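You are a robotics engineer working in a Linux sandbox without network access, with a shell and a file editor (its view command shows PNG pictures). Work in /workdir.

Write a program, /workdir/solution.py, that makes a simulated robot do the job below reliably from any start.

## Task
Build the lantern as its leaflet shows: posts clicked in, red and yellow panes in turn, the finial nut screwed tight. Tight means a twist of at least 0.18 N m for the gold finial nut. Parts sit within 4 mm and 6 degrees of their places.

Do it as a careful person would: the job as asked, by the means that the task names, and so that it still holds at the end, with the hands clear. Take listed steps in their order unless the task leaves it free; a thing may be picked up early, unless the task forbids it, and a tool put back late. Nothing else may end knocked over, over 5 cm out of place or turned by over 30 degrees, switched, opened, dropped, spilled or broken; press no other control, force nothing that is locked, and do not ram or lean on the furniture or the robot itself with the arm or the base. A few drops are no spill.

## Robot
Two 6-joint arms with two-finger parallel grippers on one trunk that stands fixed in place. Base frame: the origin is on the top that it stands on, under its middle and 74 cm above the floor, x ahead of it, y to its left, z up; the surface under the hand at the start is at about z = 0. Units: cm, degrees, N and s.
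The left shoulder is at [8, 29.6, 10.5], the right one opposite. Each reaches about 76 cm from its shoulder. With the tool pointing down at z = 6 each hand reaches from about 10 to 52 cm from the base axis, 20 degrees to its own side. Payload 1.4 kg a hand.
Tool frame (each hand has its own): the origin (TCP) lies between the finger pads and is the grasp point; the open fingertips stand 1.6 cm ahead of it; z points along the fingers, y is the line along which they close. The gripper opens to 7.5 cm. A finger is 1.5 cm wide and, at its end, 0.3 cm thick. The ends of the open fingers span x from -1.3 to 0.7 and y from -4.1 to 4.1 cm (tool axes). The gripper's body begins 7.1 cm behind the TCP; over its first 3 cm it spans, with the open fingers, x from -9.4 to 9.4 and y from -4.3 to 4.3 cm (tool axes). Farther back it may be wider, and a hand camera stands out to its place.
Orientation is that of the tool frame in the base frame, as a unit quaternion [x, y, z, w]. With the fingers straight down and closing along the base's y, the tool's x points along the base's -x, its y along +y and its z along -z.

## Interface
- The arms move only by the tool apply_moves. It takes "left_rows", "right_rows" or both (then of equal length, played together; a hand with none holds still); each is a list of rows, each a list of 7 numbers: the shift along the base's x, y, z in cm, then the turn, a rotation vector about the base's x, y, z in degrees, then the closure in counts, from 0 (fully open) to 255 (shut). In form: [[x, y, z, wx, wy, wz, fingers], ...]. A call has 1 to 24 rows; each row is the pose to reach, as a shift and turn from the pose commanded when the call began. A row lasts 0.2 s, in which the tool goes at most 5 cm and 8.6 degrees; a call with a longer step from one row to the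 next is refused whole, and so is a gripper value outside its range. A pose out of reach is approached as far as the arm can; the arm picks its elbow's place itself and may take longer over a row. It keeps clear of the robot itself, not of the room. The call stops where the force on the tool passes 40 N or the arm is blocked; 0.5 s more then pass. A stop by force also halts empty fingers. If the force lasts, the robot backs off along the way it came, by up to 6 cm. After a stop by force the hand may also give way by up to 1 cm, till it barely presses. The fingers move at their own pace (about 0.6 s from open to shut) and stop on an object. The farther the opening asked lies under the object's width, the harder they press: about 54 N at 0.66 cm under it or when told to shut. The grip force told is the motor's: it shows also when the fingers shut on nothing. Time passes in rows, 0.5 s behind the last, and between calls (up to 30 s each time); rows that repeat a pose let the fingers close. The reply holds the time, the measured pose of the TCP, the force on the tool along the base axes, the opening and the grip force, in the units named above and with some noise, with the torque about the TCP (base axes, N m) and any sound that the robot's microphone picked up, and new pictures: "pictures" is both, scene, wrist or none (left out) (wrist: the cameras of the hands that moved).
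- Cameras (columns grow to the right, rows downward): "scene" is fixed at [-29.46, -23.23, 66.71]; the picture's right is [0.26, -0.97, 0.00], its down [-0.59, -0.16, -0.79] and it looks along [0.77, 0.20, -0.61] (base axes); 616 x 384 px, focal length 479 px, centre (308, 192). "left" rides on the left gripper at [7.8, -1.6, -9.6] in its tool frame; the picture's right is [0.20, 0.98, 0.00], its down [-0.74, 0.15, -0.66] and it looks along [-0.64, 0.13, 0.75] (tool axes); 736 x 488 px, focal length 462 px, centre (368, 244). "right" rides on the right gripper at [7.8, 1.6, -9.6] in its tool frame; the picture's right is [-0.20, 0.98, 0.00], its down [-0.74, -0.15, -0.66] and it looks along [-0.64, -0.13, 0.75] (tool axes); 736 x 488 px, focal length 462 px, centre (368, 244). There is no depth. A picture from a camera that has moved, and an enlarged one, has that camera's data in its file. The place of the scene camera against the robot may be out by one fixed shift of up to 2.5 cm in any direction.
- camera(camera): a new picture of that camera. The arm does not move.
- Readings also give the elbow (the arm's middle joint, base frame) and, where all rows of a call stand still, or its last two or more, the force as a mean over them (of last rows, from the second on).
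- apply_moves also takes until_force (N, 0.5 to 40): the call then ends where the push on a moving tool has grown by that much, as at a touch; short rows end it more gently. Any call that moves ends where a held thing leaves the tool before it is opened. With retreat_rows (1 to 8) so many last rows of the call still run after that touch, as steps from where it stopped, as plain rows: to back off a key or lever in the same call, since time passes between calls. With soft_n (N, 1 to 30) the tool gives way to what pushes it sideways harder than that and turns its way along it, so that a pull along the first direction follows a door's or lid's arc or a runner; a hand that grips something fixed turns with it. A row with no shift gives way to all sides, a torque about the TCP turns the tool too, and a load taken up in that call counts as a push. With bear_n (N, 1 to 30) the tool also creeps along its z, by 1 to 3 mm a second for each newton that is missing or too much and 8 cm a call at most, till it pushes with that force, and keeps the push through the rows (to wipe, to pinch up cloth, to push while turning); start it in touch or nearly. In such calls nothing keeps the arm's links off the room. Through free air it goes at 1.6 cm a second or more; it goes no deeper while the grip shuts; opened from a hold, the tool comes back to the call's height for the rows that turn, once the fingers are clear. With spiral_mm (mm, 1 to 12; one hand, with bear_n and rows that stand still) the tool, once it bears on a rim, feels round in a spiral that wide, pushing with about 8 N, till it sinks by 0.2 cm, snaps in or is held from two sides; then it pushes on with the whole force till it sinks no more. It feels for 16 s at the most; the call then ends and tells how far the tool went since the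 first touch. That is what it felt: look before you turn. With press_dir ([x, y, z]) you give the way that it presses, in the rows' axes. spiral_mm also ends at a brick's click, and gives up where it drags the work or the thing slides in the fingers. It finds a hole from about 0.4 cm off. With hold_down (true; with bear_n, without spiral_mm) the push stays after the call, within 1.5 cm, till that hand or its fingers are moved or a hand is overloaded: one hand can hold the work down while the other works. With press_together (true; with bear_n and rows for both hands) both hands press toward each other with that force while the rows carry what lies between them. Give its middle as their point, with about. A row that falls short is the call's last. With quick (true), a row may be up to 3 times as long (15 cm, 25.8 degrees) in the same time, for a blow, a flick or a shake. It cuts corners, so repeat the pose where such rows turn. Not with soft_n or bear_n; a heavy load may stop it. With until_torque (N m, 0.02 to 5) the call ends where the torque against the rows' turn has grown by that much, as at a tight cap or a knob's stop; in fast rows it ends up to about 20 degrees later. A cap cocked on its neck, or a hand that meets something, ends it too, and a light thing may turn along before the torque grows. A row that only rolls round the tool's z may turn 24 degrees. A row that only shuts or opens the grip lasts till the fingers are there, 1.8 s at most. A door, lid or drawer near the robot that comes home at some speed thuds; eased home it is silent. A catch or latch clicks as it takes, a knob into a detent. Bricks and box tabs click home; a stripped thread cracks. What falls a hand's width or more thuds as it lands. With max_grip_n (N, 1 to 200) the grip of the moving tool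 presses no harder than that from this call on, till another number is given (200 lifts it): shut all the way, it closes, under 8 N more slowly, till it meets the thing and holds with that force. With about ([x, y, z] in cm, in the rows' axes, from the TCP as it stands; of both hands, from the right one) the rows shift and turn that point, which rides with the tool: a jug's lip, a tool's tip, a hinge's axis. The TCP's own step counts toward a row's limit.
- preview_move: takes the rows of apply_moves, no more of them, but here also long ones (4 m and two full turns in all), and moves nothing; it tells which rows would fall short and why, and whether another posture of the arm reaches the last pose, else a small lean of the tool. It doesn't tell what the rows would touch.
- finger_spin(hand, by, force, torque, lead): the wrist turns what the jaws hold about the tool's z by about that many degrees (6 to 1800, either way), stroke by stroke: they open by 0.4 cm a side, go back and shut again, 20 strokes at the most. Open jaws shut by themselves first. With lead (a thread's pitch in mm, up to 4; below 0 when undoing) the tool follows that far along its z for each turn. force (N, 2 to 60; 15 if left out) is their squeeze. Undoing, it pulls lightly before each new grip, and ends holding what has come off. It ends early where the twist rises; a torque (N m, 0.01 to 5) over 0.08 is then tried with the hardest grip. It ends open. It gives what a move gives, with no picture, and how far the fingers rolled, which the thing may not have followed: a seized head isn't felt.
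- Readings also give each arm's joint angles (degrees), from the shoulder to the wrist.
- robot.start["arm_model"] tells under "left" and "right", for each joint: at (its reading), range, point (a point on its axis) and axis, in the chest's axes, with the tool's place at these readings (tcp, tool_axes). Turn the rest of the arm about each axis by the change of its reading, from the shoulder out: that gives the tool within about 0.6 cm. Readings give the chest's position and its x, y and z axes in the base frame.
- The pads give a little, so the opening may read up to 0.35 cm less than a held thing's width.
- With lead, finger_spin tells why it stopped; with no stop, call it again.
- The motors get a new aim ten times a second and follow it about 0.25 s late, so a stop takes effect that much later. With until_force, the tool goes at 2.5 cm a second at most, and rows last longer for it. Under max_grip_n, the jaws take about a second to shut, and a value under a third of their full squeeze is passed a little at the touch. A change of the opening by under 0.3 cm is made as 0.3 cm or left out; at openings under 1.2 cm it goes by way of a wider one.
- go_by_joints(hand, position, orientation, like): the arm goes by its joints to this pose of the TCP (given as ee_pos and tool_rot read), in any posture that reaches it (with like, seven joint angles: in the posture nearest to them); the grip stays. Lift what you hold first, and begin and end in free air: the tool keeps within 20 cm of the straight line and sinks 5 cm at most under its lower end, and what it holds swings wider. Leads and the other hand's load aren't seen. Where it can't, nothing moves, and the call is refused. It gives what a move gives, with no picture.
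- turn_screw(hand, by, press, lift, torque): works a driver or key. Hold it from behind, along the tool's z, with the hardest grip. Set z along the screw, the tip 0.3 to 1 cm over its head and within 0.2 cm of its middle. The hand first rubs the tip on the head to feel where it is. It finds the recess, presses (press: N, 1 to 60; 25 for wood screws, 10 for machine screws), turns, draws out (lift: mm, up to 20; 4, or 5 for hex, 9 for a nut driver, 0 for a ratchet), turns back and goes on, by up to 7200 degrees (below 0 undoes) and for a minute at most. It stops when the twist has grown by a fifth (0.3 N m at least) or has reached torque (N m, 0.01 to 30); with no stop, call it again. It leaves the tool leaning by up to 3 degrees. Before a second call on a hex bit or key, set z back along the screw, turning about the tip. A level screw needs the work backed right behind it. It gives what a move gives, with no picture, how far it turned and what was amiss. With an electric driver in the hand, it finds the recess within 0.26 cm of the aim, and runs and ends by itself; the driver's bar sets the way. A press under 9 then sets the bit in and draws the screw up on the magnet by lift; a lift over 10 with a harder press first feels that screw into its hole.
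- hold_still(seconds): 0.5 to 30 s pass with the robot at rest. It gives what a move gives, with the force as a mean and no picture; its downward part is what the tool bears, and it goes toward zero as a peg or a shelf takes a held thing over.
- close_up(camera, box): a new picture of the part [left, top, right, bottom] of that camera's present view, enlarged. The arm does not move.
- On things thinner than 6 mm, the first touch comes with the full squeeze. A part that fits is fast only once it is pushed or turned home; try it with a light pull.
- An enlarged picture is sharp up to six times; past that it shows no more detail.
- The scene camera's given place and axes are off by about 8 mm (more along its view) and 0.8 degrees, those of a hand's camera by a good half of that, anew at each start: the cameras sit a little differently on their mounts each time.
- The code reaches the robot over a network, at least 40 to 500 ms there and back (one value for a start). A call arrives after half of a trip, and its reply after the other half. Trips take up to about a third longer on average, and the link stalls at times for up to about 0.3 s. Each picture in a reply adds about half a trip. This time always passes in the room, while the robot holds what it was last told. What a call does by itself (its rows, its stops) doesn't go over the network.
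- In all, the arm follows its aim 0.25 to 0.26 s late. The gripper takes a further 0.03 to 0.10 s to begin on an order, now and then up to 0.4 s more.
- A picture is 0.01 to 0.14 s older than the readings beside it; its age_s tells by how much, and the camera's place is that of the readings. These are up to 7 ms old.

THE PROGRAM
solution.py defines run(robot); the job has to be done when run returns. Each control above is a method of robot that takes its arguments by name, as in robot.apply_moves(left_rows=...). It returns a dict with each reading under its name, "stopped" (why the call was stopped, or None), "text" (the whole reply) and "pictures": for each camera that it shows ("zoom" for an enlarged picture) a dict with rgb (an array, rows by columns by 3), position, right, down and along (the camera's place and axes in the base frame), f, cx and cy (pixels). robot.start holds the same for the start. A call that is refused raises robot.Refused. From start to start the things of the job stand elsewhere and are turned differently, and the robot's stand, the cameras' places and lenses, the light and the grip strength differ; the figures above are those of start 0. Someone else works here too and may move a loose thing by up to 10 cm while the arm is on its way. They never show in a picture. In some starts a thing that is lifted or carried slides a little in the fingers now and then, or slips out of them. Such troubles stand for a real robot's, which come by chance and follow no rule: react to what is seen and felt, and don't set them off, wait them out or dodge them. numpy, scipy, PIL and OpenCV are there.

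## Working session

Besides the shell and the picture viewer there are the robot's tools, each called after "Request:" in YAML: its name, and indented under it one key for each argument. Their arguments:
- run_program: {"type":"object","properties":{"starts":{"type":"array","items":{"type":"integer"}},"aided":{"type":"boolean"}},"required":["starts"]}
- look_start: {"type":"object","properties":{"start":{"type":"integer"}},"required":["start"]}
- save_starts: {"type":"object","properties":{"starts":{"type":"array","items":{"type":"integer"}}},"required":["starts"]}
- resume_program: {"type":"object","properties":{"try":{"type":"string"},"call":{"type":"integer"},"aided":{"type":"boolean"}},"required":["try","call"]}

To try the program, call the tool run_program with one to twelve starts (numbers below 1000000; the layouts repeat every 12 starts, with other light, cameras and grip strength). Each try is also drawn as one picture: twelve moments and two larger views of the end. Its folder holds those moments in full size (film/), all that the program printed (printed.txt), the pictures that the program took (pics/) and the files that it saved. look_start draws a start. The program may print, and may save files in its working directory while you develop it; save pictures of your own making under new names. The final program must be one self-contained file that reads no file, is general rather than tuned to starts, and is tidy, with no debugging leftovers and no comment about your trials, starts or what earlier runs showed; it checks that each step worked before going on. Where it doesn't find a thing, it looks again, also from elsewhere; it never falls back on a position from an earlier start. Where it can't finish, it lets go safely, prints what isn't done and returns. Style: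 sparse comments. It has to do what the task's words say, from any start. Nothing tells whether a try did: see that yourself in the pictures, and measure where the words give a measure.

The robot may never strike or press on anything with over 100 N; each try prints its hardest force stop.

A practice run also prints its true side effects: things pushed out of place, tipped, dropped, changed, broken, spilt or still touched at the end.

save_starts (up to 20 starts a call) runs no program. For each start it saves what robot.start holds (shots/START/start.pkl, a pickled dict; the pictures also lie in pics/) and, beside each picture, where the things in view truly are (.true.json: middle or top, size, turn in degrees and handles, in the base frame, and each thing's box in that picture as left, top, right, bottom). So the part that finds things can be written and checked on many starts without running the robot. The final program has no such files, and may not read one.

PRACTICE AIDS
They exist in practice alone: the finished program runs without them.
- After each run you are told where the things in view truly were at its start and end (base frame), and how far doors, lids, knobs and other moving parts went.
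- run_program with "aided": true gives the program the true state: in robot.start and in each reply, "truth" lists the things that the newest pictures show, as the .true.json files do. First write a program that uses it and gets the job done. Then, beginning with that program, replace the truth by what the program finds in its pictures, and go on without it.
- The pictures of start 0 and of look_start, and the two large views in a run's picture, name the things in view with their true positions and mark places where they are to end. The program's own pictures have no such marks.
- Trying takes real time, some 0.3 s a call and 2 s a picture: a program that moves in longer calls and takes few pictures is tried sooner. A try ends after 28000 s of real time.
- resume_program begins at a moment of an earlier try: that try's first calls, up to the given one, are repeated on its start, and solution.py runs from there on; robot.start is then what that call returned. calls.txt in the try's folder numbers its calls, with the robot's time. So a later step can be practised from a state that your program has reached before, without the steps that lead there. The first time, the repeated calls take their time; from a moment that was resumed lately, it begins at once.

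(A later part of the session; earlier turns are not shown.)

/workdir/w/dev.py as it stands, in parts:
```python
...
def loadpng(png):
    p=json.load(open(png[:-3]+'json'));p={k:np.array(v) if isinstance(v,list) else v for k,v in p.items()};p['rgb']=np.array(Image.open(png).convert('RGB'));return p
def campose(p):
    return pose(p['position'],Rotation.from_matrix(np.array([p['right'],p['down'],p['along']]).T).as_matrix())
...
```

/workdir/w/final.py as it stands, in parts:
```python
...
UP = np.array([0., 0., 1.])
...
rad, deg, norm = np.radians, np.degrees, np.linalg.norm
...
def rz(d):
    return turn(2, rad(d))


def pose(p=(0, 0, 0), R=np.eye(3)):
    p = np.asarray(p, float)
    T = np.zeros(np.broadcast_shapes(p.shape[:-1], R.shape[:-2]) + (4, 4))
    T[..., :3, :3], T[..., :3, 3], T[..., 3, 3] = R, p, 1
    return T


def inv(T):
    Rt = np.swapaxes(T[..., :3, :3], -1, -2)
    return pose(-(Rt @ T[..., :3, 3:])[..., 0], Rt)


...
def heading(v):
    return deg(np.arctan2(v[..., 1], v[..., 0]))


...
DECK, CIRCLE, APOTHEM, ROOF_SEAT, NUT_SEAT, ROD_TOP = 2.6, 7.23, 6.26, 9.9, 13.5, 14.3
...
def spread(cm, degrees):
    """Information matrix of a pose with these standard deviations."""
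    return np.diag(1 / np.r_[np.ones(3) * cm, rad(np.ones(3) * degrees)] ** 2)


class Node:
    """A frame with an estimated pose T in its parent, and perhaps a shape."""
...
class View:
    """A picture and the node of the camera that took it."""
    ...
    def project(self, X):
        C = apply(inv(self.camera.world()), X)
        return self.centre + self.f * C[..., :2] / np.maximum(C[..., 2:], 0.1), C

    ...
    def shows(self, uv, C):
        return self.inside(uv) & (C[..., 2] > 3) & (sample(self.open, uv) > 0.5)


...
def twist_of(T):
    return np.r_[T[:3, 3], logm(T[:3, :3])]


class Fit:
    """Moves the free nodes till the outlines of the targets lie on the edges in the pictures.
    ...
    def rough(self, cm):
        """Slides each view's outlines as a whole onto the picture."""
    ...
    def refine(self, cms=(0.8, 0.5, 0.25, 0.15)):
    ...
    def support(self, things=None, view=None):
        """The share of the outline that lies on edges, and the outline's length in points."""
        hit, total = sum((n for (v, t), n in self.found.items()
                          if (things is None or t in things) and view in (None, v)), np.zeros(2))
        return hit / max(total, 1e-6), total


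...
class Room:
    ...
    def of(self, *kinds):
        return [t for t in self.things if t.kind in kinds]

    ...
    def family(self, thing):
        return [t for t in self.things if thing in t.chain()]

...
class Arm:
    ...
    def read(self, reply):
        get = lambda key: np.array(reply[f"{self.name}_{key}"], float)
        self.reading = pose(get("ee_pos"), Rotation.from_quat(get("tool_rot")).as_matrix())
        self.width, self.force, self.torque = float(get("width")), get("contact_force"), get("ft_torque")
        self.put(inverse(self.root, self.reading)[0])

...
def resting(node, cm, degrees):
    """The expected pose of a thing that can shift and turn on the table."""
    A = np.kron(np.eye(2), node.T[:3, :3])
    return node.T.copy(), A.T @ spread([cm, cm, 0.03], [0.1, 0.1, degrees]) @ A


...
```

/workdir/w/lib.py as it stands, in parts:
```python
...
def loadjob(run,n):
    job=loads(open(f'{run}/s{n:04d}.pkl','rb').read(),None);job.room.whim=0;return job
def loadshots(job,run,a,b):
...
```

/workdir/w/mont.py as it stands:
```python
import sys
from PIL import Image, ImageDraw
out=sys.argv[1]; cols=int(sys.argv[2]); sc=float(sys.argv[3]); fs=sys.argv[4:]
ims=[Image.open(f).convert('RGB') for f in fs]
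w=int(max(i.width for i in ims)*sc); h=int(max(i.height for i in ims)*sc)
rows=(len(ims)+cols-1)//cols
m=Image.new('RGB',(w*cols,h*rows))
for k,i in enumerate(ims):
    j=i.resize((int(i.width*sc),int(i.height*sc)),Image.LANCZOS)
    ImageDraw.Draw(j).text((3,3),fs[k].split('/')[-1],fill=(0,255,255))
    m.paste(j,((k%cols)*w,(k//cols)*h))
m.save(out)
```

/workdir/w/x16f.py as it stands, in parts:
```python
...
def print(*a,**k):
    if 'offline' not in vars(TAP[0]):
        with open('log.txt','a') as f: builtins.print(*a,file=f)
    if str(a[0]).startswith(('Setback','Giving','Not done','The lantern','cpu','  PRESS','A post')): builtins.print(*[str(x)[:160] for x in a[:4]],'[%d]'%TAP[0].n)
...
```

View /tmp/m.png

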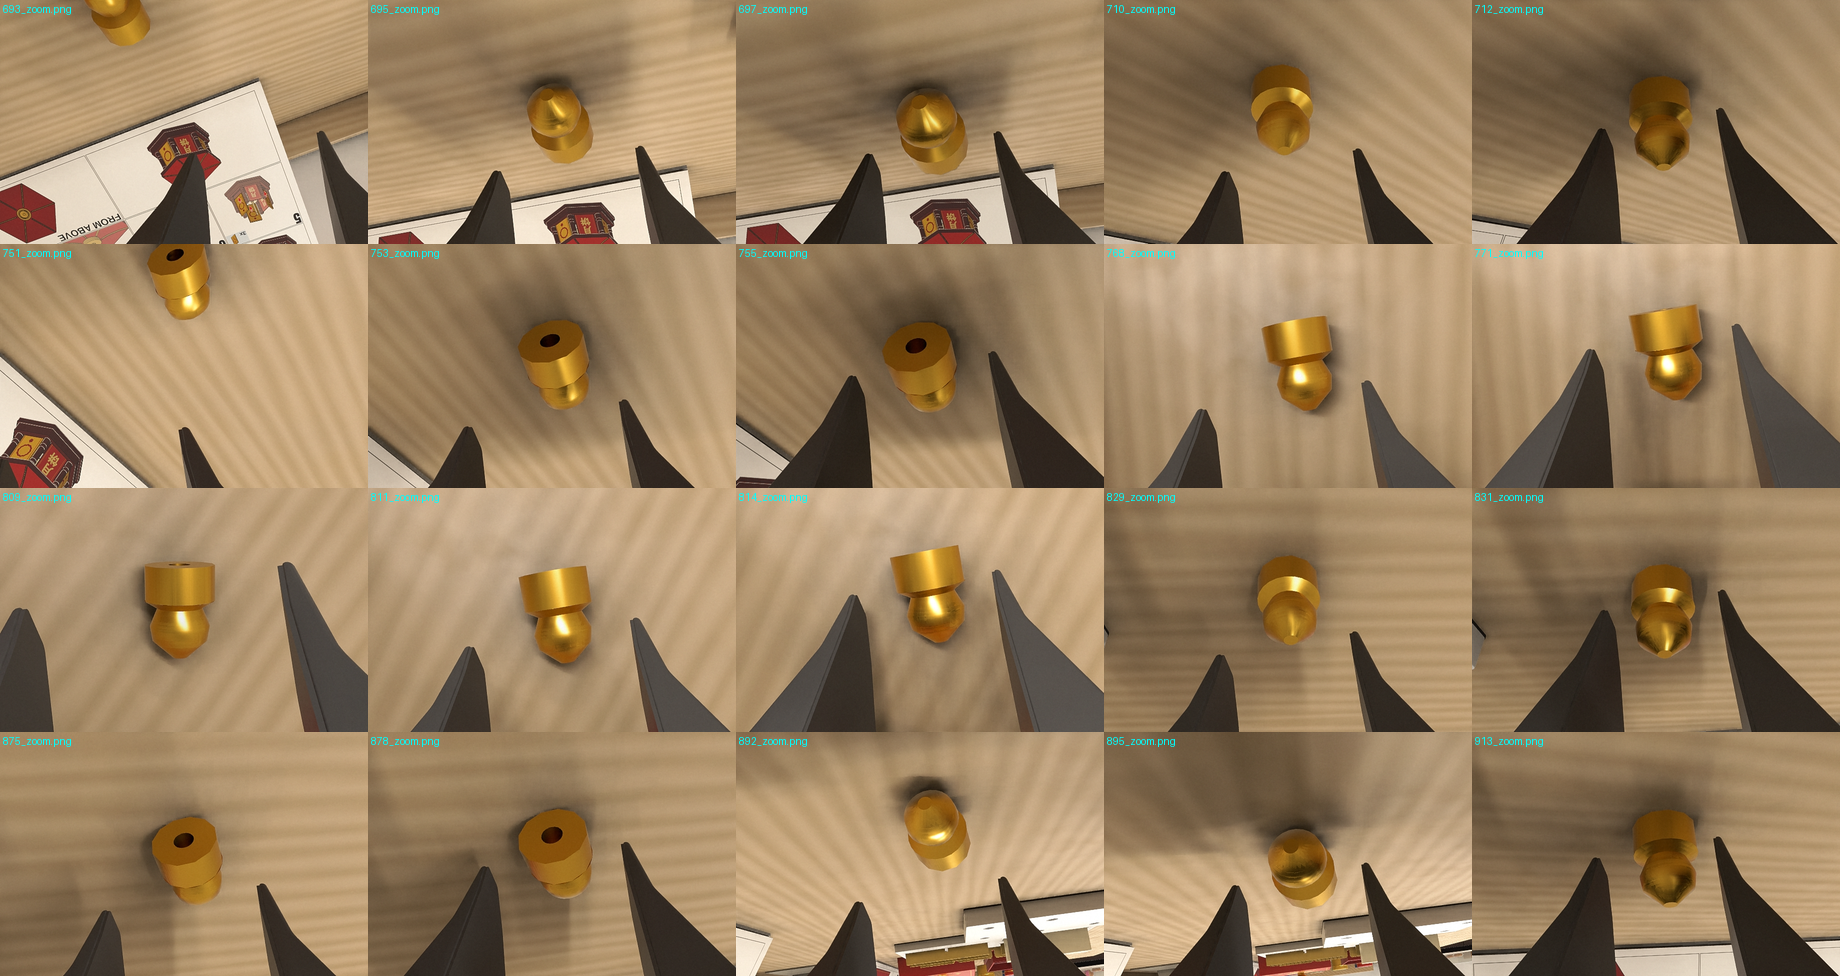

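```bash
cd /workdir && ls runs/062_start387/pics | grep png | sort -n | tail -62 | tr '\n' ' '; echo; awk '$4=="camera"||$4=="close_up"{printf "%s@%s ",$1,$2}' runs/062_start387/calls.txt | tr ' ' '\n' | tail -62 | tr '\n' ' '; cat src/f_survey.py | sed -n 150,291p; sed -n 1,91p src/b_shapes.py
```

```text
598_left.png 603_right.png 606_right.png 616_right.png 617_zoom.png 620_right.png 621_zoom.png 622_zoom.png 633_right.png 634_zoom.png 638_right.png 641_right.png 649_right.png 652_right.png 653_zoom.png 657_right.png 658_zoom.png 659_zoom.png 671_right.png 672_zoom.png 676_right.png 678_right.png 681_right.png 690_right.png 691_left.png 694_right.png 695_left.png 696_zoom.png 703_right.png 704_zoom.png 710_zoom.png 712_zoom.png 714_zoom.png 731_zoom.png 734_zoom.png 745_left.png 747_left.png 749_left.png 752_left.png 755_right.png 758_right.png 760_right.png 763_right.png 768_zoom.png 771_zoom.png 787_zoom.png 790_zoom.png 806_right.png 807_left.png 812_right.png 813_left.png 814_zoom.png 926_right.png 927_left.png 931_left.png 934_left.png 936_left.png 939_left.png 942_right.png 945_right.png 948_right.png 951_right.png 
550@723.7 555@732.5 558@734.9 567@750.2 568@750.4 571@752.6 572@752.8 573@753.0 584@762.8 585@763.0 589@774.3 592@776.7 599@787.5 602@793.5 603@793.7 607@797.4 608@797.6 609@797.8 621@809.0 622@809.2 626@818.2 628@819.5 631@821.8 639@835.8 640@836.0 643@839.0 644@839.2 645@839.4 652@848.4 653@848.5 658@886.0 660@887.5 662@889.0 679@922.4 682@924.8 692@945.7 694@947.8 696@950.2 699@958.2 702@968.3 705@975.7 707@977.5 709@980.0 714@995.0 717@997.5 733@1025.7 736@1028.1 751@1048.2 752@1048.4 757@1052.7 758@1052.9 759@1053.1 867@1283.7 868@1283.9 872@1291.9 875@1299.7 877@1301.4 880@1308.8 883@1316.5 886@1325.1 889@1333.3 891@1336.6                 thing.T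 = T @ P
                load = self.stock(thing) if fresh else parts
                support = self.match(thing, load, on_table) - apart(thing.T, old)[1] / 6000 - 0.1 * self.reversed(thing)
                tried.append(support)  #D
                if support - 0.05 * (not on_table) > best[0] and not self.doubles(thing):
                    best = (support, thing.T, load)
            print("  scan" if on_table else "  heap", thing.kind, T[:3, 3], np.sort(tried)[::-1][:3].round(2))  #D
            if best[0] > 0.75:
                break
        _, T, load = best
        thing.T = old if T is None else T
        if T is None:
            return False
        room.lost = [t for t in room.lost if t is not thing and t not in load]
        room.things += [thing, *load]
        if fresh:
            for seat, part in zip(rack_seats(thing), load):
                seat.part = part
                room.seats.append(seat)
        if self.calibrated:
            room.widen([thing])
        return True

    def find(self):
        """Searches for all that is lost, and looks again from elsewhere while something still is."""
        room = self.room
        for again in range(5):
            if again and room.lost:
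                self.sweep()
            for thing in sorted((t for t in room.lost if t.parent is None), key=lambda t: -BULK[t.kind][0][1]):
                if not self.search_seats(thing):
                    self.search(thing, again)
                found_of(self, thing)  #D
        if self.calibrated:
            self.shots = []
        if any(t.kind == "base" for t in room.lost):
            raise Trouble("the base is nowhere to be seen")

    def review(self):
        """Checks that everything is where it was, and finds what is not."""
        room = self.room
        fast = [s.part for s in room.seats if s.holder.kind == "base" and s.kind in ("ring", "post") and not s.loose]
        self.sweep()
        for thing in [t for t in room.things if t.parent is None]:
            family, old = room.family(thing), thing.T
            support = self.match(thing, [t for t in family if t is not thing])
            print("  review", thing.kind, round(support, 2), np.round(apart(old, thing.T), 1), np.round(list(self.shown.values()), 1))  #D
            if support < 0.65 and self.shown.get(thing, 0) < 0.8:
                thing.T = old
                room.things = [t for t in room.things if t not in family]
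                room.lost += family
            else:
                for part in [part for part, share in self.shown.items() if share < 0.35 and part not in (thing, *fast)]:
                    room.lose(part)
        self.find()

    def fit_mount(self, arm):
        """Finds how the camera sits on its hand, from the outlines of the open and the shut fingers."""
        start, free = arm.robot.start, {arm.camera: (arm.mount, spread([0.4, 0.4, 0.7], 0.45))}
        looks = [(View(start["pictures"][arm.name], arm.camera), arm.shape(start[f"{arm.name}_width"]))]
        fit = Fit(looks, free)

        def led_by(look):
            return lambda: Fit([look], free).rough(1.6).refine((0.8, 0.6, 0.4)) and fit.refine((0.4, 0.2, 0.1))

        for _ in range(4):
            looks.append((arm.look(), arm.shape(arm.width)))
            arm.camera.T = arm.mount
            fit.best_of(*map(led_by, looks))
            print("mount", arm.name, np.round([fit.support(view=v)[0] for v, _ in looks], 2), twist_of(inv(arm.mount) @ arm.camera.T)[:3])  #D
            if fit.support(view=looks[-1][0])[0] > 0.6:
                break
            arm.travel_to_one(self.lookouts(arm)[0])
        arm.park()

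    def sightings(self, arm, base):
        """Postures of the arm, each with the hand's pose against the base as its camera saw it."""
        been, seen = [arm.q], []
        T, q = arm.viewpoints(base.place + (0, 0, 3), (22, 36), n=6000)
        T, q = (x[arm.lowest(q) > 15.5] for x in (T, q))
        while len(seen) < 4 and len(been) - len(seen) < 3:
            shot = self.shoot(arm, T, norm(q[:, None] - np.array(been), axis=2).min(1))
            been.append(arm.q)
            fit = Fit([(shot, [base])], {shot.camera: (shot.camera.T.copy(), spread(1, 3))}, [base])
            share, length = fit.rough(4).refine((1.2, 0.8, 0.5, 0.25, 0.15)).support()
            print("  sighting", arm.name, round(share, 2), round(length))  #D
            if share > 0.7 and length > 150:
                seen.append((arm, arm.q, inv(base.T) @ shot.camera.T @ inv(arm.camera.T)))
        arm.park()
        return seen

    def calibrate(self, base):
        """Finds the joints' zero errors from sightings of the base; tells whether these agreed."""
        arms = self.room.arms
        seen = [s for arm in arms for s in self.sightings(arm, base)]
        if len(seen) < 8:
            return False

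        def misses(x):
            T, out = pose((x[0], x[1], 0), rz(x[2])), [x[3:] / np.tile(np.repeat([rad(1.5), 0.1, rad(0.4)], (6, 3, 3)), 2)]
            for arm, q, relative in seen:
                y = x[3:].reshape(2, 12)[arms.index(arm)]
                model = forward(arm.root, q + y[:6])[0] @ pose(y[6:9], expm(y[9:]))
                out.append(twist_of(inv(model) @ T @ relative) / np.repeat([0.1, rad(0.2)], 3))
            return np.concatenate(out)

        found = least_squares(misses, np.r_[base.place[:2], heading(base.T[:3, 0]), np.zeros(24)], x_scale="jac")
        print("calib", np.round(np.sqrt(np.mean(found.fun[24:] ** 2)), 2), (found.x[:2] - base.place[:2]).round(2))  #D
        if np.sqrt(np.mean(found.fun[24:] ** 2)) > 2:
            return False
        base.T = pose((*found.x[:2], 0), rz(found.x[2]))
        for arm, y in zip(arms, found.x[3:].reshape(2, 12)):
            arm.zero, arm.tool = y[:6], pose(y[6:9], expm(y[9:]))
            arm.put(arm.q)
        for shot in self.shots:
            shot.camera.T = shot.arm.true(shot.q)[0] @ shot.arm.camera.T
        return True

    def begin(self):
        """Gets to know the arms and the kit, and gives the base."""
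        room, base = self.room, Node("base", np.eye(4))
        for arm in room.arms:
            arm.rise()
        for arm in room.arms:
            self.fit_mount(arm)
        for _ in range(4):
            room.things, room.lost = [], [base]
            self.sweep()
            self.find()
            if self.calibrate(base):
                break
        else:
            raise Trouble("the sightings of the base do not agree")
        self.calibrated = True
        room.lost = [Node(kind, np.eye(4)) for kind in ("pane rack", "post rack", "roof", "ring", "nut")]
        keep_survey(self)  #D
        self.find()
        if room.lost:
            raise Trouble(f"the {room.lost[0].kind} is nowhere to be seen")
        room.widen([base])
        room.floor, self.begun = 0, True
        return base


# ------------------------------------------------------------------ shapes

# Brightness, redness and yellowness of each material against the table's (see tone).
TONES = {
    "table": (0, 0, 0), "wood": (-0.4, 0.28, -0.11), "post": (-0.66, 0.37, -0.05), "hole": (-1.05, 0.42, -0.11),
    "white": (0.17, -0.12, -0.15), "shade": (-0.3, -0.12, -0.15), "red": (-0.33, 0.9, -0.1), "yellow": (-0.24, 0.14, 0.67),
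    "gold": (-0.27, 0.16, 0.6), "cream": (0.2, -0.09, -0.05), "tan": (0.03, -0.04, -0.005), "grey": (0.03, -0.075, -0.09),
    "hand": (-0.57, -0.08, -0.13), "unknown": (0, 0, 0)}
MATERIAL = {name: i for i, name in enumerate(TONES)}
TONE = np.array(list(TONES.values()))
DECK, CIRCLE, APOTHEM, ROOF_SEAT, NUT_SEAT, ROD_TOP = 2.6, 7.23, 6.26, 9.9, 13.5, 14.3
RACK_SLOTS = list(product((-4.3, 4.3), (-7.5, 0, 7.5)))


class Piece:
    """A convex piece of a thing. Marks lie on a surface; quiet pieces only hide others."""

    def __init__(self, points, material, mark=False, quiet=False):
        self.points = P = np.asarray(points, float)
        self.material, self.mark, self.quiet = MATERIAL[material], mark, quiet or material == "unknown"
        hull = ConvexHull(P)
        self.planes = np.unique(np.round(hull.equations, 4), axis=0)
        face = np.repeat(np.arange(len(hull.simplices)), 3)
        other = hull.neighbors.ravel()
        n1, n2 = hull.equations[face, :3], hull.equations[other, :3]
        keep = (face < other) & ((n1 * n2).sum(1) < 0.99995)
        self.ends = hull.simplices[:, [[1, 2], [0, 2], [0, 1]]].reshape(-1, 2)[keep]
        self.n1, self.n2 = n1[keep], n2[keep]
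        self.centre = (P.min(0) + P.max(0)) / 2
        self.radius = norm(P - self.centre, axis=1).max()


def lathe(profile, n=24, at=(0, 0)):
    a = np.arange(n) * 2 * np.pi / n
    return np.array([(at[0] + r * np.cos(t), at[1] + r * np.sin(t), z) for z, r in profile for t in a])


def block(x, y, z0, z1, at=(0, 0)):
    return np.array([(at[0] + i * x / 2, at[1] + j * y / 2, z) for i in (-1, 1) for j in (-1, 1) for z in (z0, z1)])


def rounded(x, y, r, z0, z1):
    corner = lathe([(z0, r), (z1, r)], 8)
    return np.concatenate([corner + (i * (x / 2 - r), j * (y / 2 - r), 0) for i in (-1, 1) for j in (-1, 1)])


SHAPE = {
    "base": [Piece(lathe([(0.1, 9.4), (0.76, 9.4), (0.82, 9.34)], 6), "wood"),
             Piece(lathe([(0.3, 8.95), (DECK - 0.06, 8.95), (DECK, 8.89)], 6), "wood"),
             Piece(lathe([(DECK, 0.38), (ROD_TOP - 0.15, 0.38), (ROD_TOP, 0.26)], 16), "gold")]
    + [Piece(lathe([(DECK - 0.02, 0.56), (DECK - 0.01, 0.56)], 16, (CIRCLE, 0)) @ rz(a).T, "hole", mark=True)
       for a in range(0, 360, 60)]
    + [Piece(block(0.51, 5.28, DECK - 0.02, DECK - 0.01, (APOTHEM, 0)) @ rz(a).T, "hole", mark=True)
       for a in range(30, 360, 60)],
    "roof": [Piece(lathe([(0, 9.41), (1.1, 9.41)], 6), "wood"),
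             Piece(lathe([(1.1, 9.41), (1.4, 3)], 6), "red"),
             Piece(lathe([(1.3, 5.5), (2.7, 1.9)], 6), "red", quiet=True),
             Piece(lathe([(2.1, 1.9), (3.58, 1.9)]), "red", quiet=True),
             Piece(lathe([(3.58, 1.9), (3.6, 1.9)]), "gold"),
             Piece(lathe([(3.6, 0.5), (3.61, 0.5)], 16), "hole", mark=True)],
    "post": [Piece(lathe(profile, 16), "post") for profile in (
        [(0, 0.3), (0.15, 0.44), (1.2, 0.44)], [(1.2, 0.675), (2.4, 0.675), (2.6, 0.565)],
        [(2.6, 0.565), (2.8, 0.675), (3.05, 0.675), (3.3, 0.605)], [(3.3, 0.605), (6.9, 0.605)],
        [(6.9, 0.605), (7.15, 0.675), (7.4, 0.675), (7.6, 0.565)], [(7.6, 0.565), (7.8, 0.675), (8.9, 0.675), (9, 0.575)])],
    "red": [Piece(block(5.06, 0.39, 0, 9.1), "red")],
    "yellow": [Piece(block(5.06, 0.39, 0, 9.1), "yellow")],
    "nut": [Piece(lathe([(0, 1.37), (1.44, 1.37)]), "gold"),
            Piece(lathe([(1.44, 0.58), (1.86, 0.97), (2.42, 1.19), (3, 1.07), (3.7, 0.32)]), "gold")],
    "post rack": [Piece(rounded(12, 19, 0.4, 0.17, 2), "white")],
    "pane rack": [Piece(rounded(16, 19, 0.4, 0.17, 2), "white")]
    + [Piece(block(5.28, 0.51, 1.89, 1.9, at), "shade", mark=True) for at in RACK_SLOTS],
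    "finger": [Piece([(0.75, -0.08, 1.39), (0.75, 0.17, 1.39), (-0.51, -0.09, 1.38), (-0.51, 0.25, 1.38),
                      (0.79, 0.05, -1.31), (0.79, 0.63, -1.31), (-1.7, 0.4, -1.31)], "hand"),
               Piece([(-0.51, -0.09, 1.38), (0.79, 0.05, -1.31), (0.79, 0.63, -1.31), (-4.39, 0.12, -2.87), (-4.8, 1, -2.87),
                      (0.79, 2.2, -5.09), (0.23, 2.52, -6.77), (0.2, 0.4, -6.77), (-6.2, 0.5, -6.77), (-6.2, 1.8, -6.77)], "hand")],
    "palm": [Piece(points, "unknown") for points in (
        block(10.4, 9, -9.4, -6.7, (-4.3, 0)), block(11, 13, -7.4, -6.4, (-4.4, 0)), block(4, 4, -6.7, -4.9, (-7.8, 0)),
        lathe([(-24, 3.6), (-9, 3.2)], 8, (-4.4, 0)), block(7, 1.2, -12.6, -11.3, (2, 0)))],
    "lens": [Piece(block(3.6, 3.6, -3.4, 0), "unknown")]}


def discs(*rows):
    return [Piece(lathe([(z0, r), (z1, r)], 24 if r > 1 else 16), material, mark=r < 1) for z0, z1, r, material in rows]


# The ring's faces are bright only where they look up, so it has a shape for standing, lying and standing upside down.
RING = {1: discs((0, 1.4, 2.1, "grey"), (1.4, 4.38, 2, "tan"), (4.38, 4.4, 2, "cream"), (4.4, 4.41, 0.5, "gold")),
        0: discs((0, 0.02, 2.1, "tan"), (0.02, 1.4, 2.1, "white"), (1.4, 4.38, 2, "cream"), (4.38, 4.4, 2, "tan")),
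        -1: discs((-0.01, 0, 0.5, "hand"), (0, 0.02, 2.1, "white"), (0.02, 1.4, 2.1, "grey"), (1.4, 4.4, 2, "tan"))}
```

```bash
cd /workdir && cat > w/t95.py <<'P'
import sys
sys.path.insert(0,'w')
exec(open('w/lib.py').read())
run=sys.argv[1];bx,by,yaw=map(float,sys.argv[2:5]);tiles=[]
for name in sys.argv[5:]:
    p=loadpng(f'{run}/pics/{name}.png');res=[]
    for d in (-6,-3,0,3):
        base=Node('base',pose((bx,by,0),rz(yaw)));roof=Node('roof',pose((0,0,ROOF_SEAT),rz(d)),base)
        posts=[Node('post',pose(R=rz(a))@pose((CIRCLE,0,1.4)),base) for a in range(0,360,60)]
        panes=[Node('unknownx',np.eye(4),base)][:0]
        cam=Node('lens',campose(p));v=View(p,cam);fam=[base,roof,*posts]
        fit=Fit([(v,fam)],{cam:(cam.T.copy(),spread(1,3)),roof:(roof.T.copy(),spread(.3,6))},fam)
        try: fit.rough(4).refine((1.2,.8,.5,.25,.15))
        except Exception as e: continue
        res.append((round(fit.support([roof])[0],2),round(fit.support([base])[0],2),round(fit.support([base])[1]),twist_of(roof.T)[:3].round(2),deg(twist_of(roof.T)[3:]).round(1)))
    print(name,max(res,key=lambda r:r[0]+r[1]) if res else None)
P
python3 w/t95.py runs/062_start387 26.6 -8 -124 703_right 704_zoom 745_left 747_left 749_left 752_left 755_right 758_right 760_right 763_right 807_left 813_left 926_right 927_left 931_left 934_left 936_left 939_left 942_right 945_right 948_right 951_right; cd runs/062_start387/pics;  python3 ../../../w/mont.py /tmp/m.png 3 0.8 695_left.png 703_right.png 704_zoom.png 807_left.png 927_left.png 926_right.png
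```

```text
703_right (0.85, 0.0, 0, array([0.  , 0.09, 9.87]), array([-0.3, -1.2,  1.4]))
704_zoom (0.92, 0.52, 129, array([-0.03, -0.12, 10.08]), array([-0.2,  0.3, -0.3]))
745_left (0.94, 0.63, 109, array([-0.06,  0.01,  9.97]), array([-0.4, -0.1, -0.2]))
747_left (0.92, 0.58, 78, array([-0.03,  0.01,  9.89]), array([-2. , -0.8, -1.6]))
749_left (0.75, 0.0, 0, array([-0.01, -0.  ,  9.93]), array([-1.4, -0.8, -1. ]))
752_left (0.63, 0.18, 110, array([-0.11,  0.22,  9.91]), array([-0.4, -1.1, -0.4]))
755_right (0.0, 0.0, 0, array([0. , 0. , 9.9]), array([ 0.,  0., -6.]))
758_right (1.0, 0.0, 0, array([-0.  , -0.  ,  9.87]), array([ 1. ,  0.4, -0.8]))
760_right (0.0, 0.0, 0, array([0. , 0. , 9.9]), array([ 0.,  0., -6.]))
763_right (0.76, 0.57, 55, array([-0.04,  0.03, 10.14]), array([-0.2, -0.6, -0.3]))
807_left (0.85, 0.44, 53, array([-0.02, -0.07,  9.95]), array([ 0.1,  1.1, -0.3]))
813_left (0.81, 0.49, 53, array([-0.04, -0.07,  9.97]), array([-0. ,  1.1, -0.2]))
926_right (0.67, 0.0, 0, array([0.02, 0.07, 9.87]), array([-0. , -0.8, -2.9]))
927_left (0.0, 0.0, 0, array([0. , 0. , 9.9]), array([ 0.,  0., -6.]))
931_left (0.87, 0.64, 109, array([ 0.06, -0.12, 10.08]), array([ 0.5,  0.6, -3.5]))
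934_left (0.29, 0.22, 96, array([-0.04,  0.14,  9.87]), array([-0.3,  1.1, -2.7]))
936_left (0.0, 0.36, 30, array([0. , 0. , 9.9]), array([ 0.,  0., -6.]))
939_left (0.43, 0.84, 57, array([0.04, 0.06, 9.93]), array([-0.4, -0.2, -3.9]))
942_right (0.94, 1.0, 30, array([-0.12,  0.07,  9.59]), array([-2.8,  0.7, -3.9]))
945_right (0.12, 0.07, 57, array([0.03, 0.02, 9.89]), array([-0.6,  0.6, -6.2]))
948_right (0.0, 0.0, 0, array([0. , 0. , 9.9]), array([ 0.,  0., -6.]))
951_right (0.71, 0.0, 2, array([ 0.  , -0.02,  9.86]), array([ 0.2, -1.9, -3.5]))
```

View /tmp/m.png

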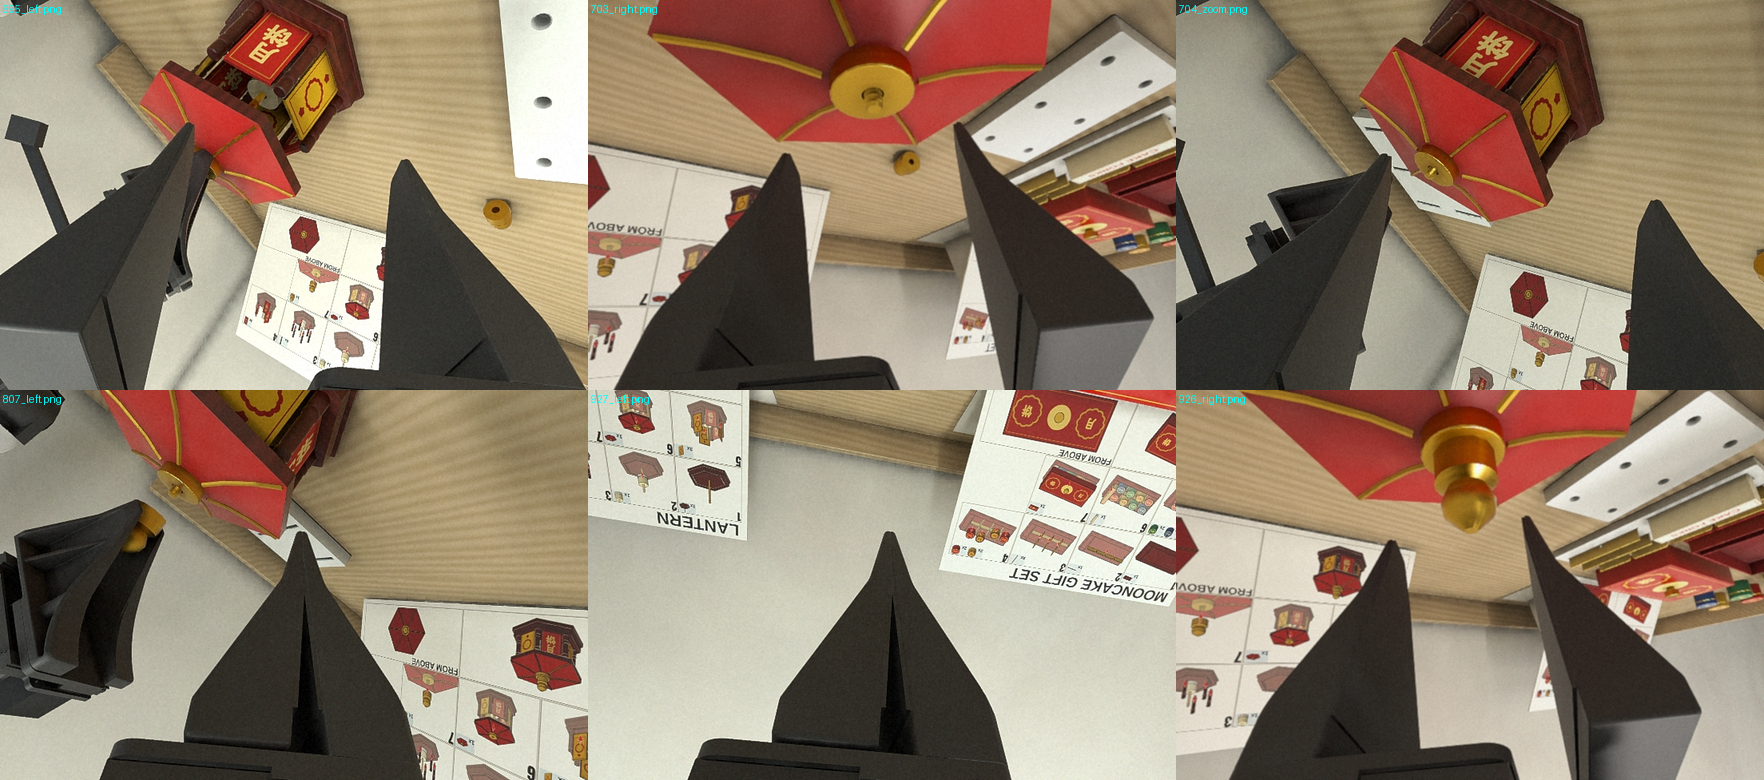

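```bash
cd /workdir && ls runs/062_start387; ls runs/059_start375 | grep -v "^[ks][0-9]" | head; sed -n 1,150p src/f_survey.py; sed -n 1,104p src/d_arm.py
```

```text
calls.txt
film
film.png
pics
printed.txt
solution.py
calls.txt
f0052_0_glance_ring.jpg
f0054_0_fix_ring.jpg
f0057_0_fix_ring.jpg
f0065_0_fix_base.jpg
f0065_1_fix_base.jpg
f0071_0_fix_base.jpg
f0071_1_fix_base.jpg
f0071_2_fix_base.jpg
f0080_0_fix_base.jpg


PRINT = {"red": ("red", 7.05), "yellow": ("gold", 7.75)}
WORKTOP = np.array([p for p in spots(np.arange(2, 64, 4), np.arange(-46, 43, 4), 2) if p[0] > 16 or abs(p[1]) < 20])


class Survey:
    """Finds the things on the table with the hands' cameras, from high above them."""

    def __init__(self, room):
        self.room, self.shots, self.shown = room, [], {}
        self.calibrated = self.begun = False

    def lookouts(self, arm):
        """Poses and postures with the hand clear above everything."""
        q = rad(arm.random.uniform((-100, -45, 55, 45, -50, -110), (100, 30, 140, 83, 50, 110), (14000, 6)))
        T = arm.true(q)[0]
        q = q[(T[:, 2, 3] > 16.5) & (T[:, 2, 3] < 32) & (T[:, 2, 2] < -0.6) & (T[:, 0, 3] > 0)]
        q = q[(arm.lowest(q) > 15.5) & (arm.clearance(q) > 1.6)]
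        return arm.true(q)[0], q

    def shoot(self, arm, T, score):
        arm.travel_to_one(T[np.argsort(-score)])
        self.shots.append(Shot(arm.robot.camera(camera=arm.name)["pictures"][arm.name], arm))
        return self.shots[-1]

    def sweep(self):
        """New shots that cover the worktop, each time from other places, and most of all where something was lost."""
        self.shots, need = [], np.where(WORKTOP[:, 1] < 27, 1., 0)
        if self.begun and self.room.lost:
            need += cdist(WORKTOP, [t.place for t in self.room.lost]).min(1) < 30
        for arm in self.room.arms:
            def covered(T):
                sight = (T @ arm.camera.T)[..., None, :3, 3] - WORKTOP
                return arm.sees(T, WORKTOP) * ramp(norm(sight, axis=-1), 75, 35) * ramp(unit(sight)[..., 2], 0.25, 0.7)

            T, _ = self.lookouts(arm)
            side = ramp((WORKTOP[:, 1] + 8) * np.sign(arm.root[1]), -30, 5) + 0.2
            for _ in range(4 if len(T) else 0):
                self.shoot(arm, T, covered(T) @ (need * side))
                need *= 1 - 0.8 * covered(arm.hand.T)
            arm.park()
        print("  sweep", len(T), np.percentile(need, (50, 80, 95)).round(2))  #D

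    def close_in(self, place):
        """More shots of one place, from new sides."""
        for arm in self.room.arms:
            T, q = arm.viewpoints(place, (22, 40), n=6000)
            T = T[arm.lowest(q) > 15.5]
            for _ in range(2 if len(T) else 0):
                been = unit([s.camera.place - place for s in self.shots if s.shows(*s.project([place]))[0]] or [UP])
                self.shoot(arm, T, -(unit((T @ arm.camera.T)[:, :3, 3] - place) @ been.T).max(1))
            arm.park()

    def stock(self, rack):
        """The parts that stand in a rack; of the panes, the three least red ones are yellow."""
        seats, redness = rack_seats(rack), []
        for seat in seats:
            face = apply(seat.node.world(), spots(np.linspace(-2, 2, 5), [0], (6, 7, 8, 8.7)))
            red, gold = (sum(shot.colours(name, face)[0].sum() for shot in self.shots) for name in ("red", "gold"))
            redness.append((red + 1) / (red + gold + 2))
        return [Node("yellow" if seat.kind == "red" and share < np.median(redness) else seat.kind, seat.node.T, rack)
                for seat, share in zip(seats, redness)]

    def match(self, thing, parts, on_table=True):
        """Fits a thing and the parts on it to the nearest shots; tells how well these show it, from 0 to 1."""
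        middle, slack = apply(thing.T, [(0, 0, 1.5)]), 1 if self.calibrated else 7
        shots = [s for s in self.shots if s.shows(*s.project(middle))[0]]
        shots = sorted(shots, key=lambda s: norm(s.camera.place - middle))[:5]
        self.shown = {}
        if not shots:
            return np.nan
        targets = [thing, *parts]
        free = {s.camera: (s.camera.T.copy(), spread(0.15 * slack, 0.35 * slack)) for s in shots}
        free.update({part: (part.T, spread(0.1, 1)) for part in parts})
        free[thing] = resting(thing, 1.5, 15) if on_table else (thing.T, spread(1, 15))
        fit = Fit([(s, targets) for s in shots], free, targets + [t for t in self.room.things if t not in targets])
        if not self.calibrated or thing.kind in BIG:
            fit.rough(2 if self.calibrated else 4)
        share, length = fit.refine((1.2, 0.8, 0.5, 0.25)).support()
        for node in free.keys() - {thing}:
            node.T = free[node][0]
        self.shown = {t: fit.support([t])[0] for t in targets if fit.support([t])[1] > 25}
        return share * length / (length + 8)

    def reversed(self, thing):
        """Whether a fallen pane has its print where its plain foot should be."""
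        if thing.kind not in PRINT:
            return False
        colour, z = PRINT[thing.kind]
        patch = spots(np.linspace(-0.4, 0.4, 5), [0], np.linspace(-0.3, 0.3, 5))
        foot, top = (np.sum([shot.colours(colour, apply(thing.T, patch + h * UP)) for shot in self.shots], (0, 2)) for h in (9.1 - z, z))
        print("  print", foot, top)  #D
        return foot[0] * top[1] < top[0] * foot[1]

    def search_seats(self, part):
        """Looks for a lost part in the empty seats."""
        room = self.room
        for seat in room.seats:
            if seat.takes(part) and seat.holder in room.things:
                twin, before = Node(part.kind, seat.node.T, seat.holder), seat.holder.T
                self.match(seat.holder, [t for t in room.things if t.parent is seat.holder] + [twin])
                seat.holder.T = before
                print("  seat", part.kind, seat.node.place, self.shown.get(twin))  #D
                if self.shown.get(twin, 0) > 0.65:
                    room.lost.remove(part)
                    room.things.append(twin)
                    seat.part, seat.loose = twin, seat.holder.kind == "base" and part.kind in ("post", "nut")
                    return True
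        return False

    def guesses(self, kind, pattern, old, again):
        """Poses of a stencil that match, and whether they are on the table.

        A big thing may not have moved at all. A part may have fallen onto something: near the place where it was lost,
        or else onto one big thing after the other.
        """
        room, place = self.room, old[:3, 3]
        if self.begun and kind in BIG and place[2] < 0.5:
            yield old, True
        allowed = np.min([norm(GROUND[..., :2] - arm.root[:2], axis=2) for arm in room.arms], 0) < 62
        for other in room.things + room.fixed:
            if other.parent is None:
                allowed &= gap_to(other, GROUND + (0, 0, 0.5)) > 0
        yield from ((T, True) for T in scan(self.shots, pattern, allowed))
        if self.begun and kind in TURNS:
            big = sorted((t.place for t in room.of(*BIG)), key=lambda p: norm(p - place))
            place = [place, *big][again % (len(big) + 1)]
            self.close_in(place * (1, 1, 0) + 3 * UP)
            keep_heap(self, kind, place)  #D
            yield from ((T, False) for T in scan_heap(self.shots, pattern, place, room.things, room.left.random))

    def doubles(self, thing):
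        """Whether a part would lie where another one of its shape is known to be."""
        others = [t for t in self.room.things if BULK[t.kind] == BULK[thing.kind]]
        return any(np.mean(gap_to(t, apply(thing.T, CARGO[thing.kind][:, :3])) < 0.4) > 0.3 for t in others)

    def search(self, thing, again):
        """Looks for a lost thing in the present shots; the more often it has looked, the less will do."""
        room, old = self.room, thing.T
        parts = [t for t in room.lost if t.parent is thing]
        fresh = "rack" in thing.kind and not self.begun
        pattern = PATTERNS["roofed" if any(t.kind == "roof" for t in parts) else thing.kind]
        if "rack" in thing.kind and self.begun and (len(parts) < 4 or again % 2):
            pattern = pattern._replace(stencil=[points for points in pattern.stencil if points[0] == "white"])
        best = (0.55 + self.begun * max(0.15 - 0.05 * again, 0), None, None)
        for T, on_table in self.guesses(thing.kind, pattern, old, again):
            tried = []  #D
            for P in pattern.poses if self.begun or thing.kind == "nut" else pattern.poses[:1]:
                thing.T = T @ P


# ------------------------------------------------------------ keeping clear

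# Upright bodies of each thing: half sizes in x and y, bottom, top, corner radius. The widest ones are six-sided.
BULK = {
    "base": [(9.2, 9.2, 0, DECK, 9.2), (0.4, 0.4, 0, 14.3, 0.4)],
    "roof": [(9.2, 9.2, 0, 1.5, 9.2), (5.5, 5.5, 0, 2.1, 5.5), (3, 3, 0, 2.9, 3), (1.8, 1.8, 0, 3.7, 1.8)],
    "post": [(0.68, 0.68, 0, 9, 0.68)], "red": [(2.55, 0.2, 0, 9.1, 0)], "yellow": [(2.55, 0.2, 0, 9.1, 0)],
    "ring": [(2.07, 2.07, 0, 4.4, 2.07)], "nut": [(1.4, 1.4, 0, 3.7, 1.4)],
    "post rack": [(6, 9.5, 0, 2, 0)], "pane rack": [(8, 9.5, 0, 2, 0)],
    "trunk": [(5.3, 5.3, 0, 11, 5.3), (3, 3, 0, 150, 3)], "shoulder": [(5, 5, 0, 15, 5), (5.5, 10, 0, 1, 0), (5.5, 11, 4, 6, 3)]}
BIG = ("base", "roof", "post rack", "pane rack")
PANE_BALLS = [(x, 0, z, 0.35) for x in np.linspace(-2.25, 2.25, 6) for z in np.linspace(0.35, 8.7, 8)]
CARGO = {kind: np.array(balls, float) for kind, balls in {
    "post": [(0, 0, z, 0.7) for z in np.linspace(0.7, 8.3, 9)], "red": PANE_BALLS, "yellow": PANE_BALLS,
    "ring": [(*p, 1) for p in lathe([(1, 1.2), (3.4, 1.2)], 6)], "nut": [(0, 0, 1, 1.5), (0, 0, 2.5, 1.2)],
    "roof": [(*p, 0.8) for p in np.r_[lathe([(0.7, 8.4)], 30), lathe([(0.7, 5.5), (0.7, 2.5)], 12)]]}.items()}
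FINGER_BALLS = np.array([
    (x, t / 2, z, max(t / 2, 0.25)) for z, back, front, t, n in [
        (1.35, -0.6, 0.3, 0.35, 3), (0.8, -1.1, 0.45, 0.45, 3), (0.2, -1.7, 0.45, 0.55, 4), (-0.5, -2.4, 0.35, 0.7, 4),
        (-1.3, -3.1, 0.2, 0.9, 4), (-2.2, -4, 0, 1.2, 4), (-3.2, -5, -0.2, 1.5, 4), (-4.3, -6.3, -0.4, 1.9, 4),
        (-5.6, -8.8, -0.6, 2.2, 5)] for x in np.linspace(back, front, n)])
HAND_BALLS = np.array([(x, y, -7.9, 1.7) for x in (-8, -5.6, -3.2, -0.8) for y in (-5, -2.6, 0, 2.6, 5)]
                      + [(-4.4, 0, z, 3.5) for z in (-11, -14, -17, -20)] + [(x, 0, -12, 1.5) for x in (1, 3.5, 6)])
EASY = rad([(-88, -50, 40, 5, -64, -111), (88, 50, 150, 82, 64, 111)])
LEVER = np.array([45, 42, 35, 22, 18, 12])


def gap_to(thing, P):
    """Distance of points from a thing's bodies."""
    X = np.abs(apply(inv(thing.world()), P.reshape(-1, 3)) + (0, 0, 100)) - (0, 0, 100)
    best = np.full(len(X), 99.)
    for hx, hy, z0, z1, r in BULK[thing.kind]:
        a, b = X[:, 0] - hx + r, X[:, 1] - hy + r
        side = np.hypot(np.maximum(a, 0), np.maximum(b, 0)) + np.minimum(np.maximum(a, b), 0) - r
        if r > 9:
            side = np.maximum(0.866 * X[:, 0] + 0.5 * X[:, 1], X[:, 1]) - 0.88 * r
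        end = np.maximum(z0 - X[:, 2], X[:, 2] - z1)
        best = np.minimum(best, np.hypot(np.maximum(side, 0), np.maximum(end, 0)) + np.minimum(np.maximum(side, end), 0))
    return best.reshape(P.shape[:-1])


def extent(things, margin=0):
    """Corners of boxes round the things."""
    return np.concatenate([apply(t.world(), block(2 * (hx + margin), 2 * (hy + margin), z0 - margin, z1 + margin))
                           for t in things for hx, hy, z0, z1, _ in BULK[t.kind]])


def fence_round(points):
    return ConvexHull(np.asarray(points)[:, :2]).equations


def inside(fence, P):
    return -(P[..., :2] @ fence[:, :2].T + fence[:, 2]).max(-1)


class Room:
    """What is known to stand about, and the fences within which nothing else does."""

    def __init__(self, robot):
        self.arms = [Arm(robot, name, self) for name in HANDS]
        self.left, self.right = self.arms
        self.things, self.lost, self.seats = [], [], []
        self.fixed = [Node("trunk", np.eye(4))] + [Node("shoulder", pose(arm.root * (1, 1, 0))) for arm in self.arms]
        self.home = []
        for arm in self.arms:
            P, r = arm.balls(arm.q[None])
            self.home.append(np.concatenate([P[0] + r[:, None] * d for d in lathe([(0, 1)], 8)]))
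        self.home = np.concatenate(self.home)
        self.kit, self.floor, self.whim = np.zeros((0, 3)), 14.3, 0
        self.widen([])

    def widen(self, things):
        """Takes the ground under these things into the fences."""
        for thing in things:
            hx, hy, _, _, r = BULK[thing.kind][0]
            rim = lathe([(0, r + 2.5)], 12) if r else rounded(2 * hx + 5, 2 * hy + 5, 2.5, 0, 1)
            self.kit = np.r_[self.kit, apply(thing.world(), rim)]
        ground, low = np.r_[self.kit, block(20, 52, 0, 1, (2, 0))], self.home[self.home[:, 2] < 20]
        self.ground_fence, self.low_fence = fence_round(ground), fence_round(np.r_[ground, low[low[:, 0] > 25]])
        self.sides = (self.kit[:, 1] + 2).min(initial=-43.3), (self.kit[:, 1] - 2).max(initial=45)
        self.high_fence = fence_round(np.r_[self.kit, self.home, block(30, 78, 0, 1), block(1, 50, 0, 1, (58, 0))])

    def of(self, *kinds):
        return [t for t in self.things if t.kind in kinds]

    def obstacles(self):
        """All that stands about; a big thing that is lost counts where it was last seen."""
        return self.things + self.fixed + [t for t in self.lost if t.chain()[-1].kind in BIG and t.place.any()]

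    def family(self, thing):
        return [t for t in self.things if thing in t.chain()]

    def lose(self, part):
        """Notes that a part is not where it was thought to be."""
        part.attach(None)
        self.things.remove(part)
        self.lost.append(part)
        self.unseat(part)

    def unseat(self, part):
        for seat in self.seats:
            if seat.part is part:
```

```bash
cd /workdir && cat > w/t96.py <<'P'
import sys
sys.path.insert(0,'w')
exec(open('w/lib.py').read())
def one(run):
    n=max(int(f[-8:-4]) for f in glob.glob(run+'/s[0-9]*.pkl'));job=loadjob(run,n)
    P=sorted(int(f.split('/')[-1].split('_')[0]) for f in glob.glob(run+'/pics/*.png'))
    shots=loadshots(job,run,P[-8],P[-1]);base=job.base;roof=job.room.of('roof')[0]
    if roof.parent is not base: return 'no roof'
    fam=job.room.family(base);fam=[t for t in fam if t.kind!='nut']
    shots=[s for s in shots if s.shows(*s.project([base.place+3*UP]))[0]]
    keepT={t:t.T.copy() for t in fam+[s.camera for s in shots]};res=[]
    R0=pose((0,0,ROOF_SEAT),rz(60*round(heading(roof.T[:3,0])/60)))
    for d in (0,-4):
        for t,T in keepT.items(): t.T=T.copy()
        roof.T=R0@pose(R=rz(d))
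        free={s.camera:(s.camera.T.copy(),spread(.2,.45)) for s in shots}
        free.update({t:(t.T,spread(.1,1)) for t in fam if t.parent});free[roof]=(roof.T,spread(.1,[.5,.5,6]));free[base]=resting(base,1,5)
        fit=Fit([(s,fam) for s in shots],free,fam).rough(2).refine((1.2,.8,.5,.25,.15))
        res.append((round(fit.support()[0],2),round(fit.support([base])[1]),round(heading((inv(R0)@roof.T)[:3,0]),1)))
    return max(res)
for run in sys.argv[1:]:
    try: print(run[5:],one(run),end=' | ',flush=True)
    except Exception as e: print(run[5:],'ERR',type(e).__name__,end=' | ')
P
(python3 w/t96.py runs/05[0-5]_start* > /tmp/o1.txt &  python3 w/t96.py runs/05[6-9]_start* runs/060_start* > /tmp/o2.txt; wait); cat /tmp/o1.txt /tmp/o2.txt | sed 's/_start/:/g'
```

```text
050:346 ERR ValueError | 051:326 no roof | 052:350 (0.85, 162, 0.1) | 052:351 (0.75, 225, -0.3) | 052:352 (0.78, 175, 0.7) | 052:353 (0.8, 103, 0.4) | 052:354 (0.81, 172, 2.2) | 052:355 (0.91, 21, -1.4) | 052:356 (0.81, 232, -0.1) | 052:357 (0.83, 97, 0.5) | 053:352 (0.8, 178, 0.5) | 054:351 no roof | 055:351 no roof | 056:358 (0.77, 223, 1.4) | 056:359 (0.8, 196, 0.3) | 056:360 (0.82, 186, 0.5) | 056:361 (0.75, 141, -0.1) | 056:362 (0.76, 166, 0.3) | 056:363 (0.85, 183, 1.3) | 056:364 no roof | 056:365 (0.86, 99, 0.0) | 057:343 (0.74, 166, -0.6) | 057:346 (0.83, 199, 0.0) | 057:358 (0.75, 199, -0.2) | 057:364 (0.8, 185, -0.1) | 057:366 (0.75, 183, -0.6) | 057:367 (0.78, 127, -2.9) | 058:358 (0.77, 97, 0.4) | 058:368 (0.79, 148, 0.0) | 058:369 (0.76, 217, -1.1) | 058:370 (0.81, 43, 0.2) | 058:371 (0.78, 153, 0.6) | 058:372 (0.79, 140, 0.6) | 058:373 (0.7, 210, 1.1) | 058:374 (0.78, 127, -0.7) | 059:375 (0.84, 152, 0.4) | 059:376 (0.8, 160, -0.5) | 059:377 (0.8, 194, 0.5) | 059:378 (0.82, 148, 0.8)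 | 059:379 (0.76, 69, -0.5) | 059:380 (0.77, 199, 0.7) | 059:381 (0.79, 182, 0.8) | 059:382 (0.79, 282, -0.5) | 060:0 ERR IndexError | 060:11 no roof | 060:25 (0.82, 128, 0.0) | 060:26 (0.78, 220, 0.4) | 060:28 (0.84, 45, -0.3) | 060:4 ERR IndexError | 060:7 (0.82, 81, 0.5) | 060:9 (0.78, 132, -0.5) | 
```

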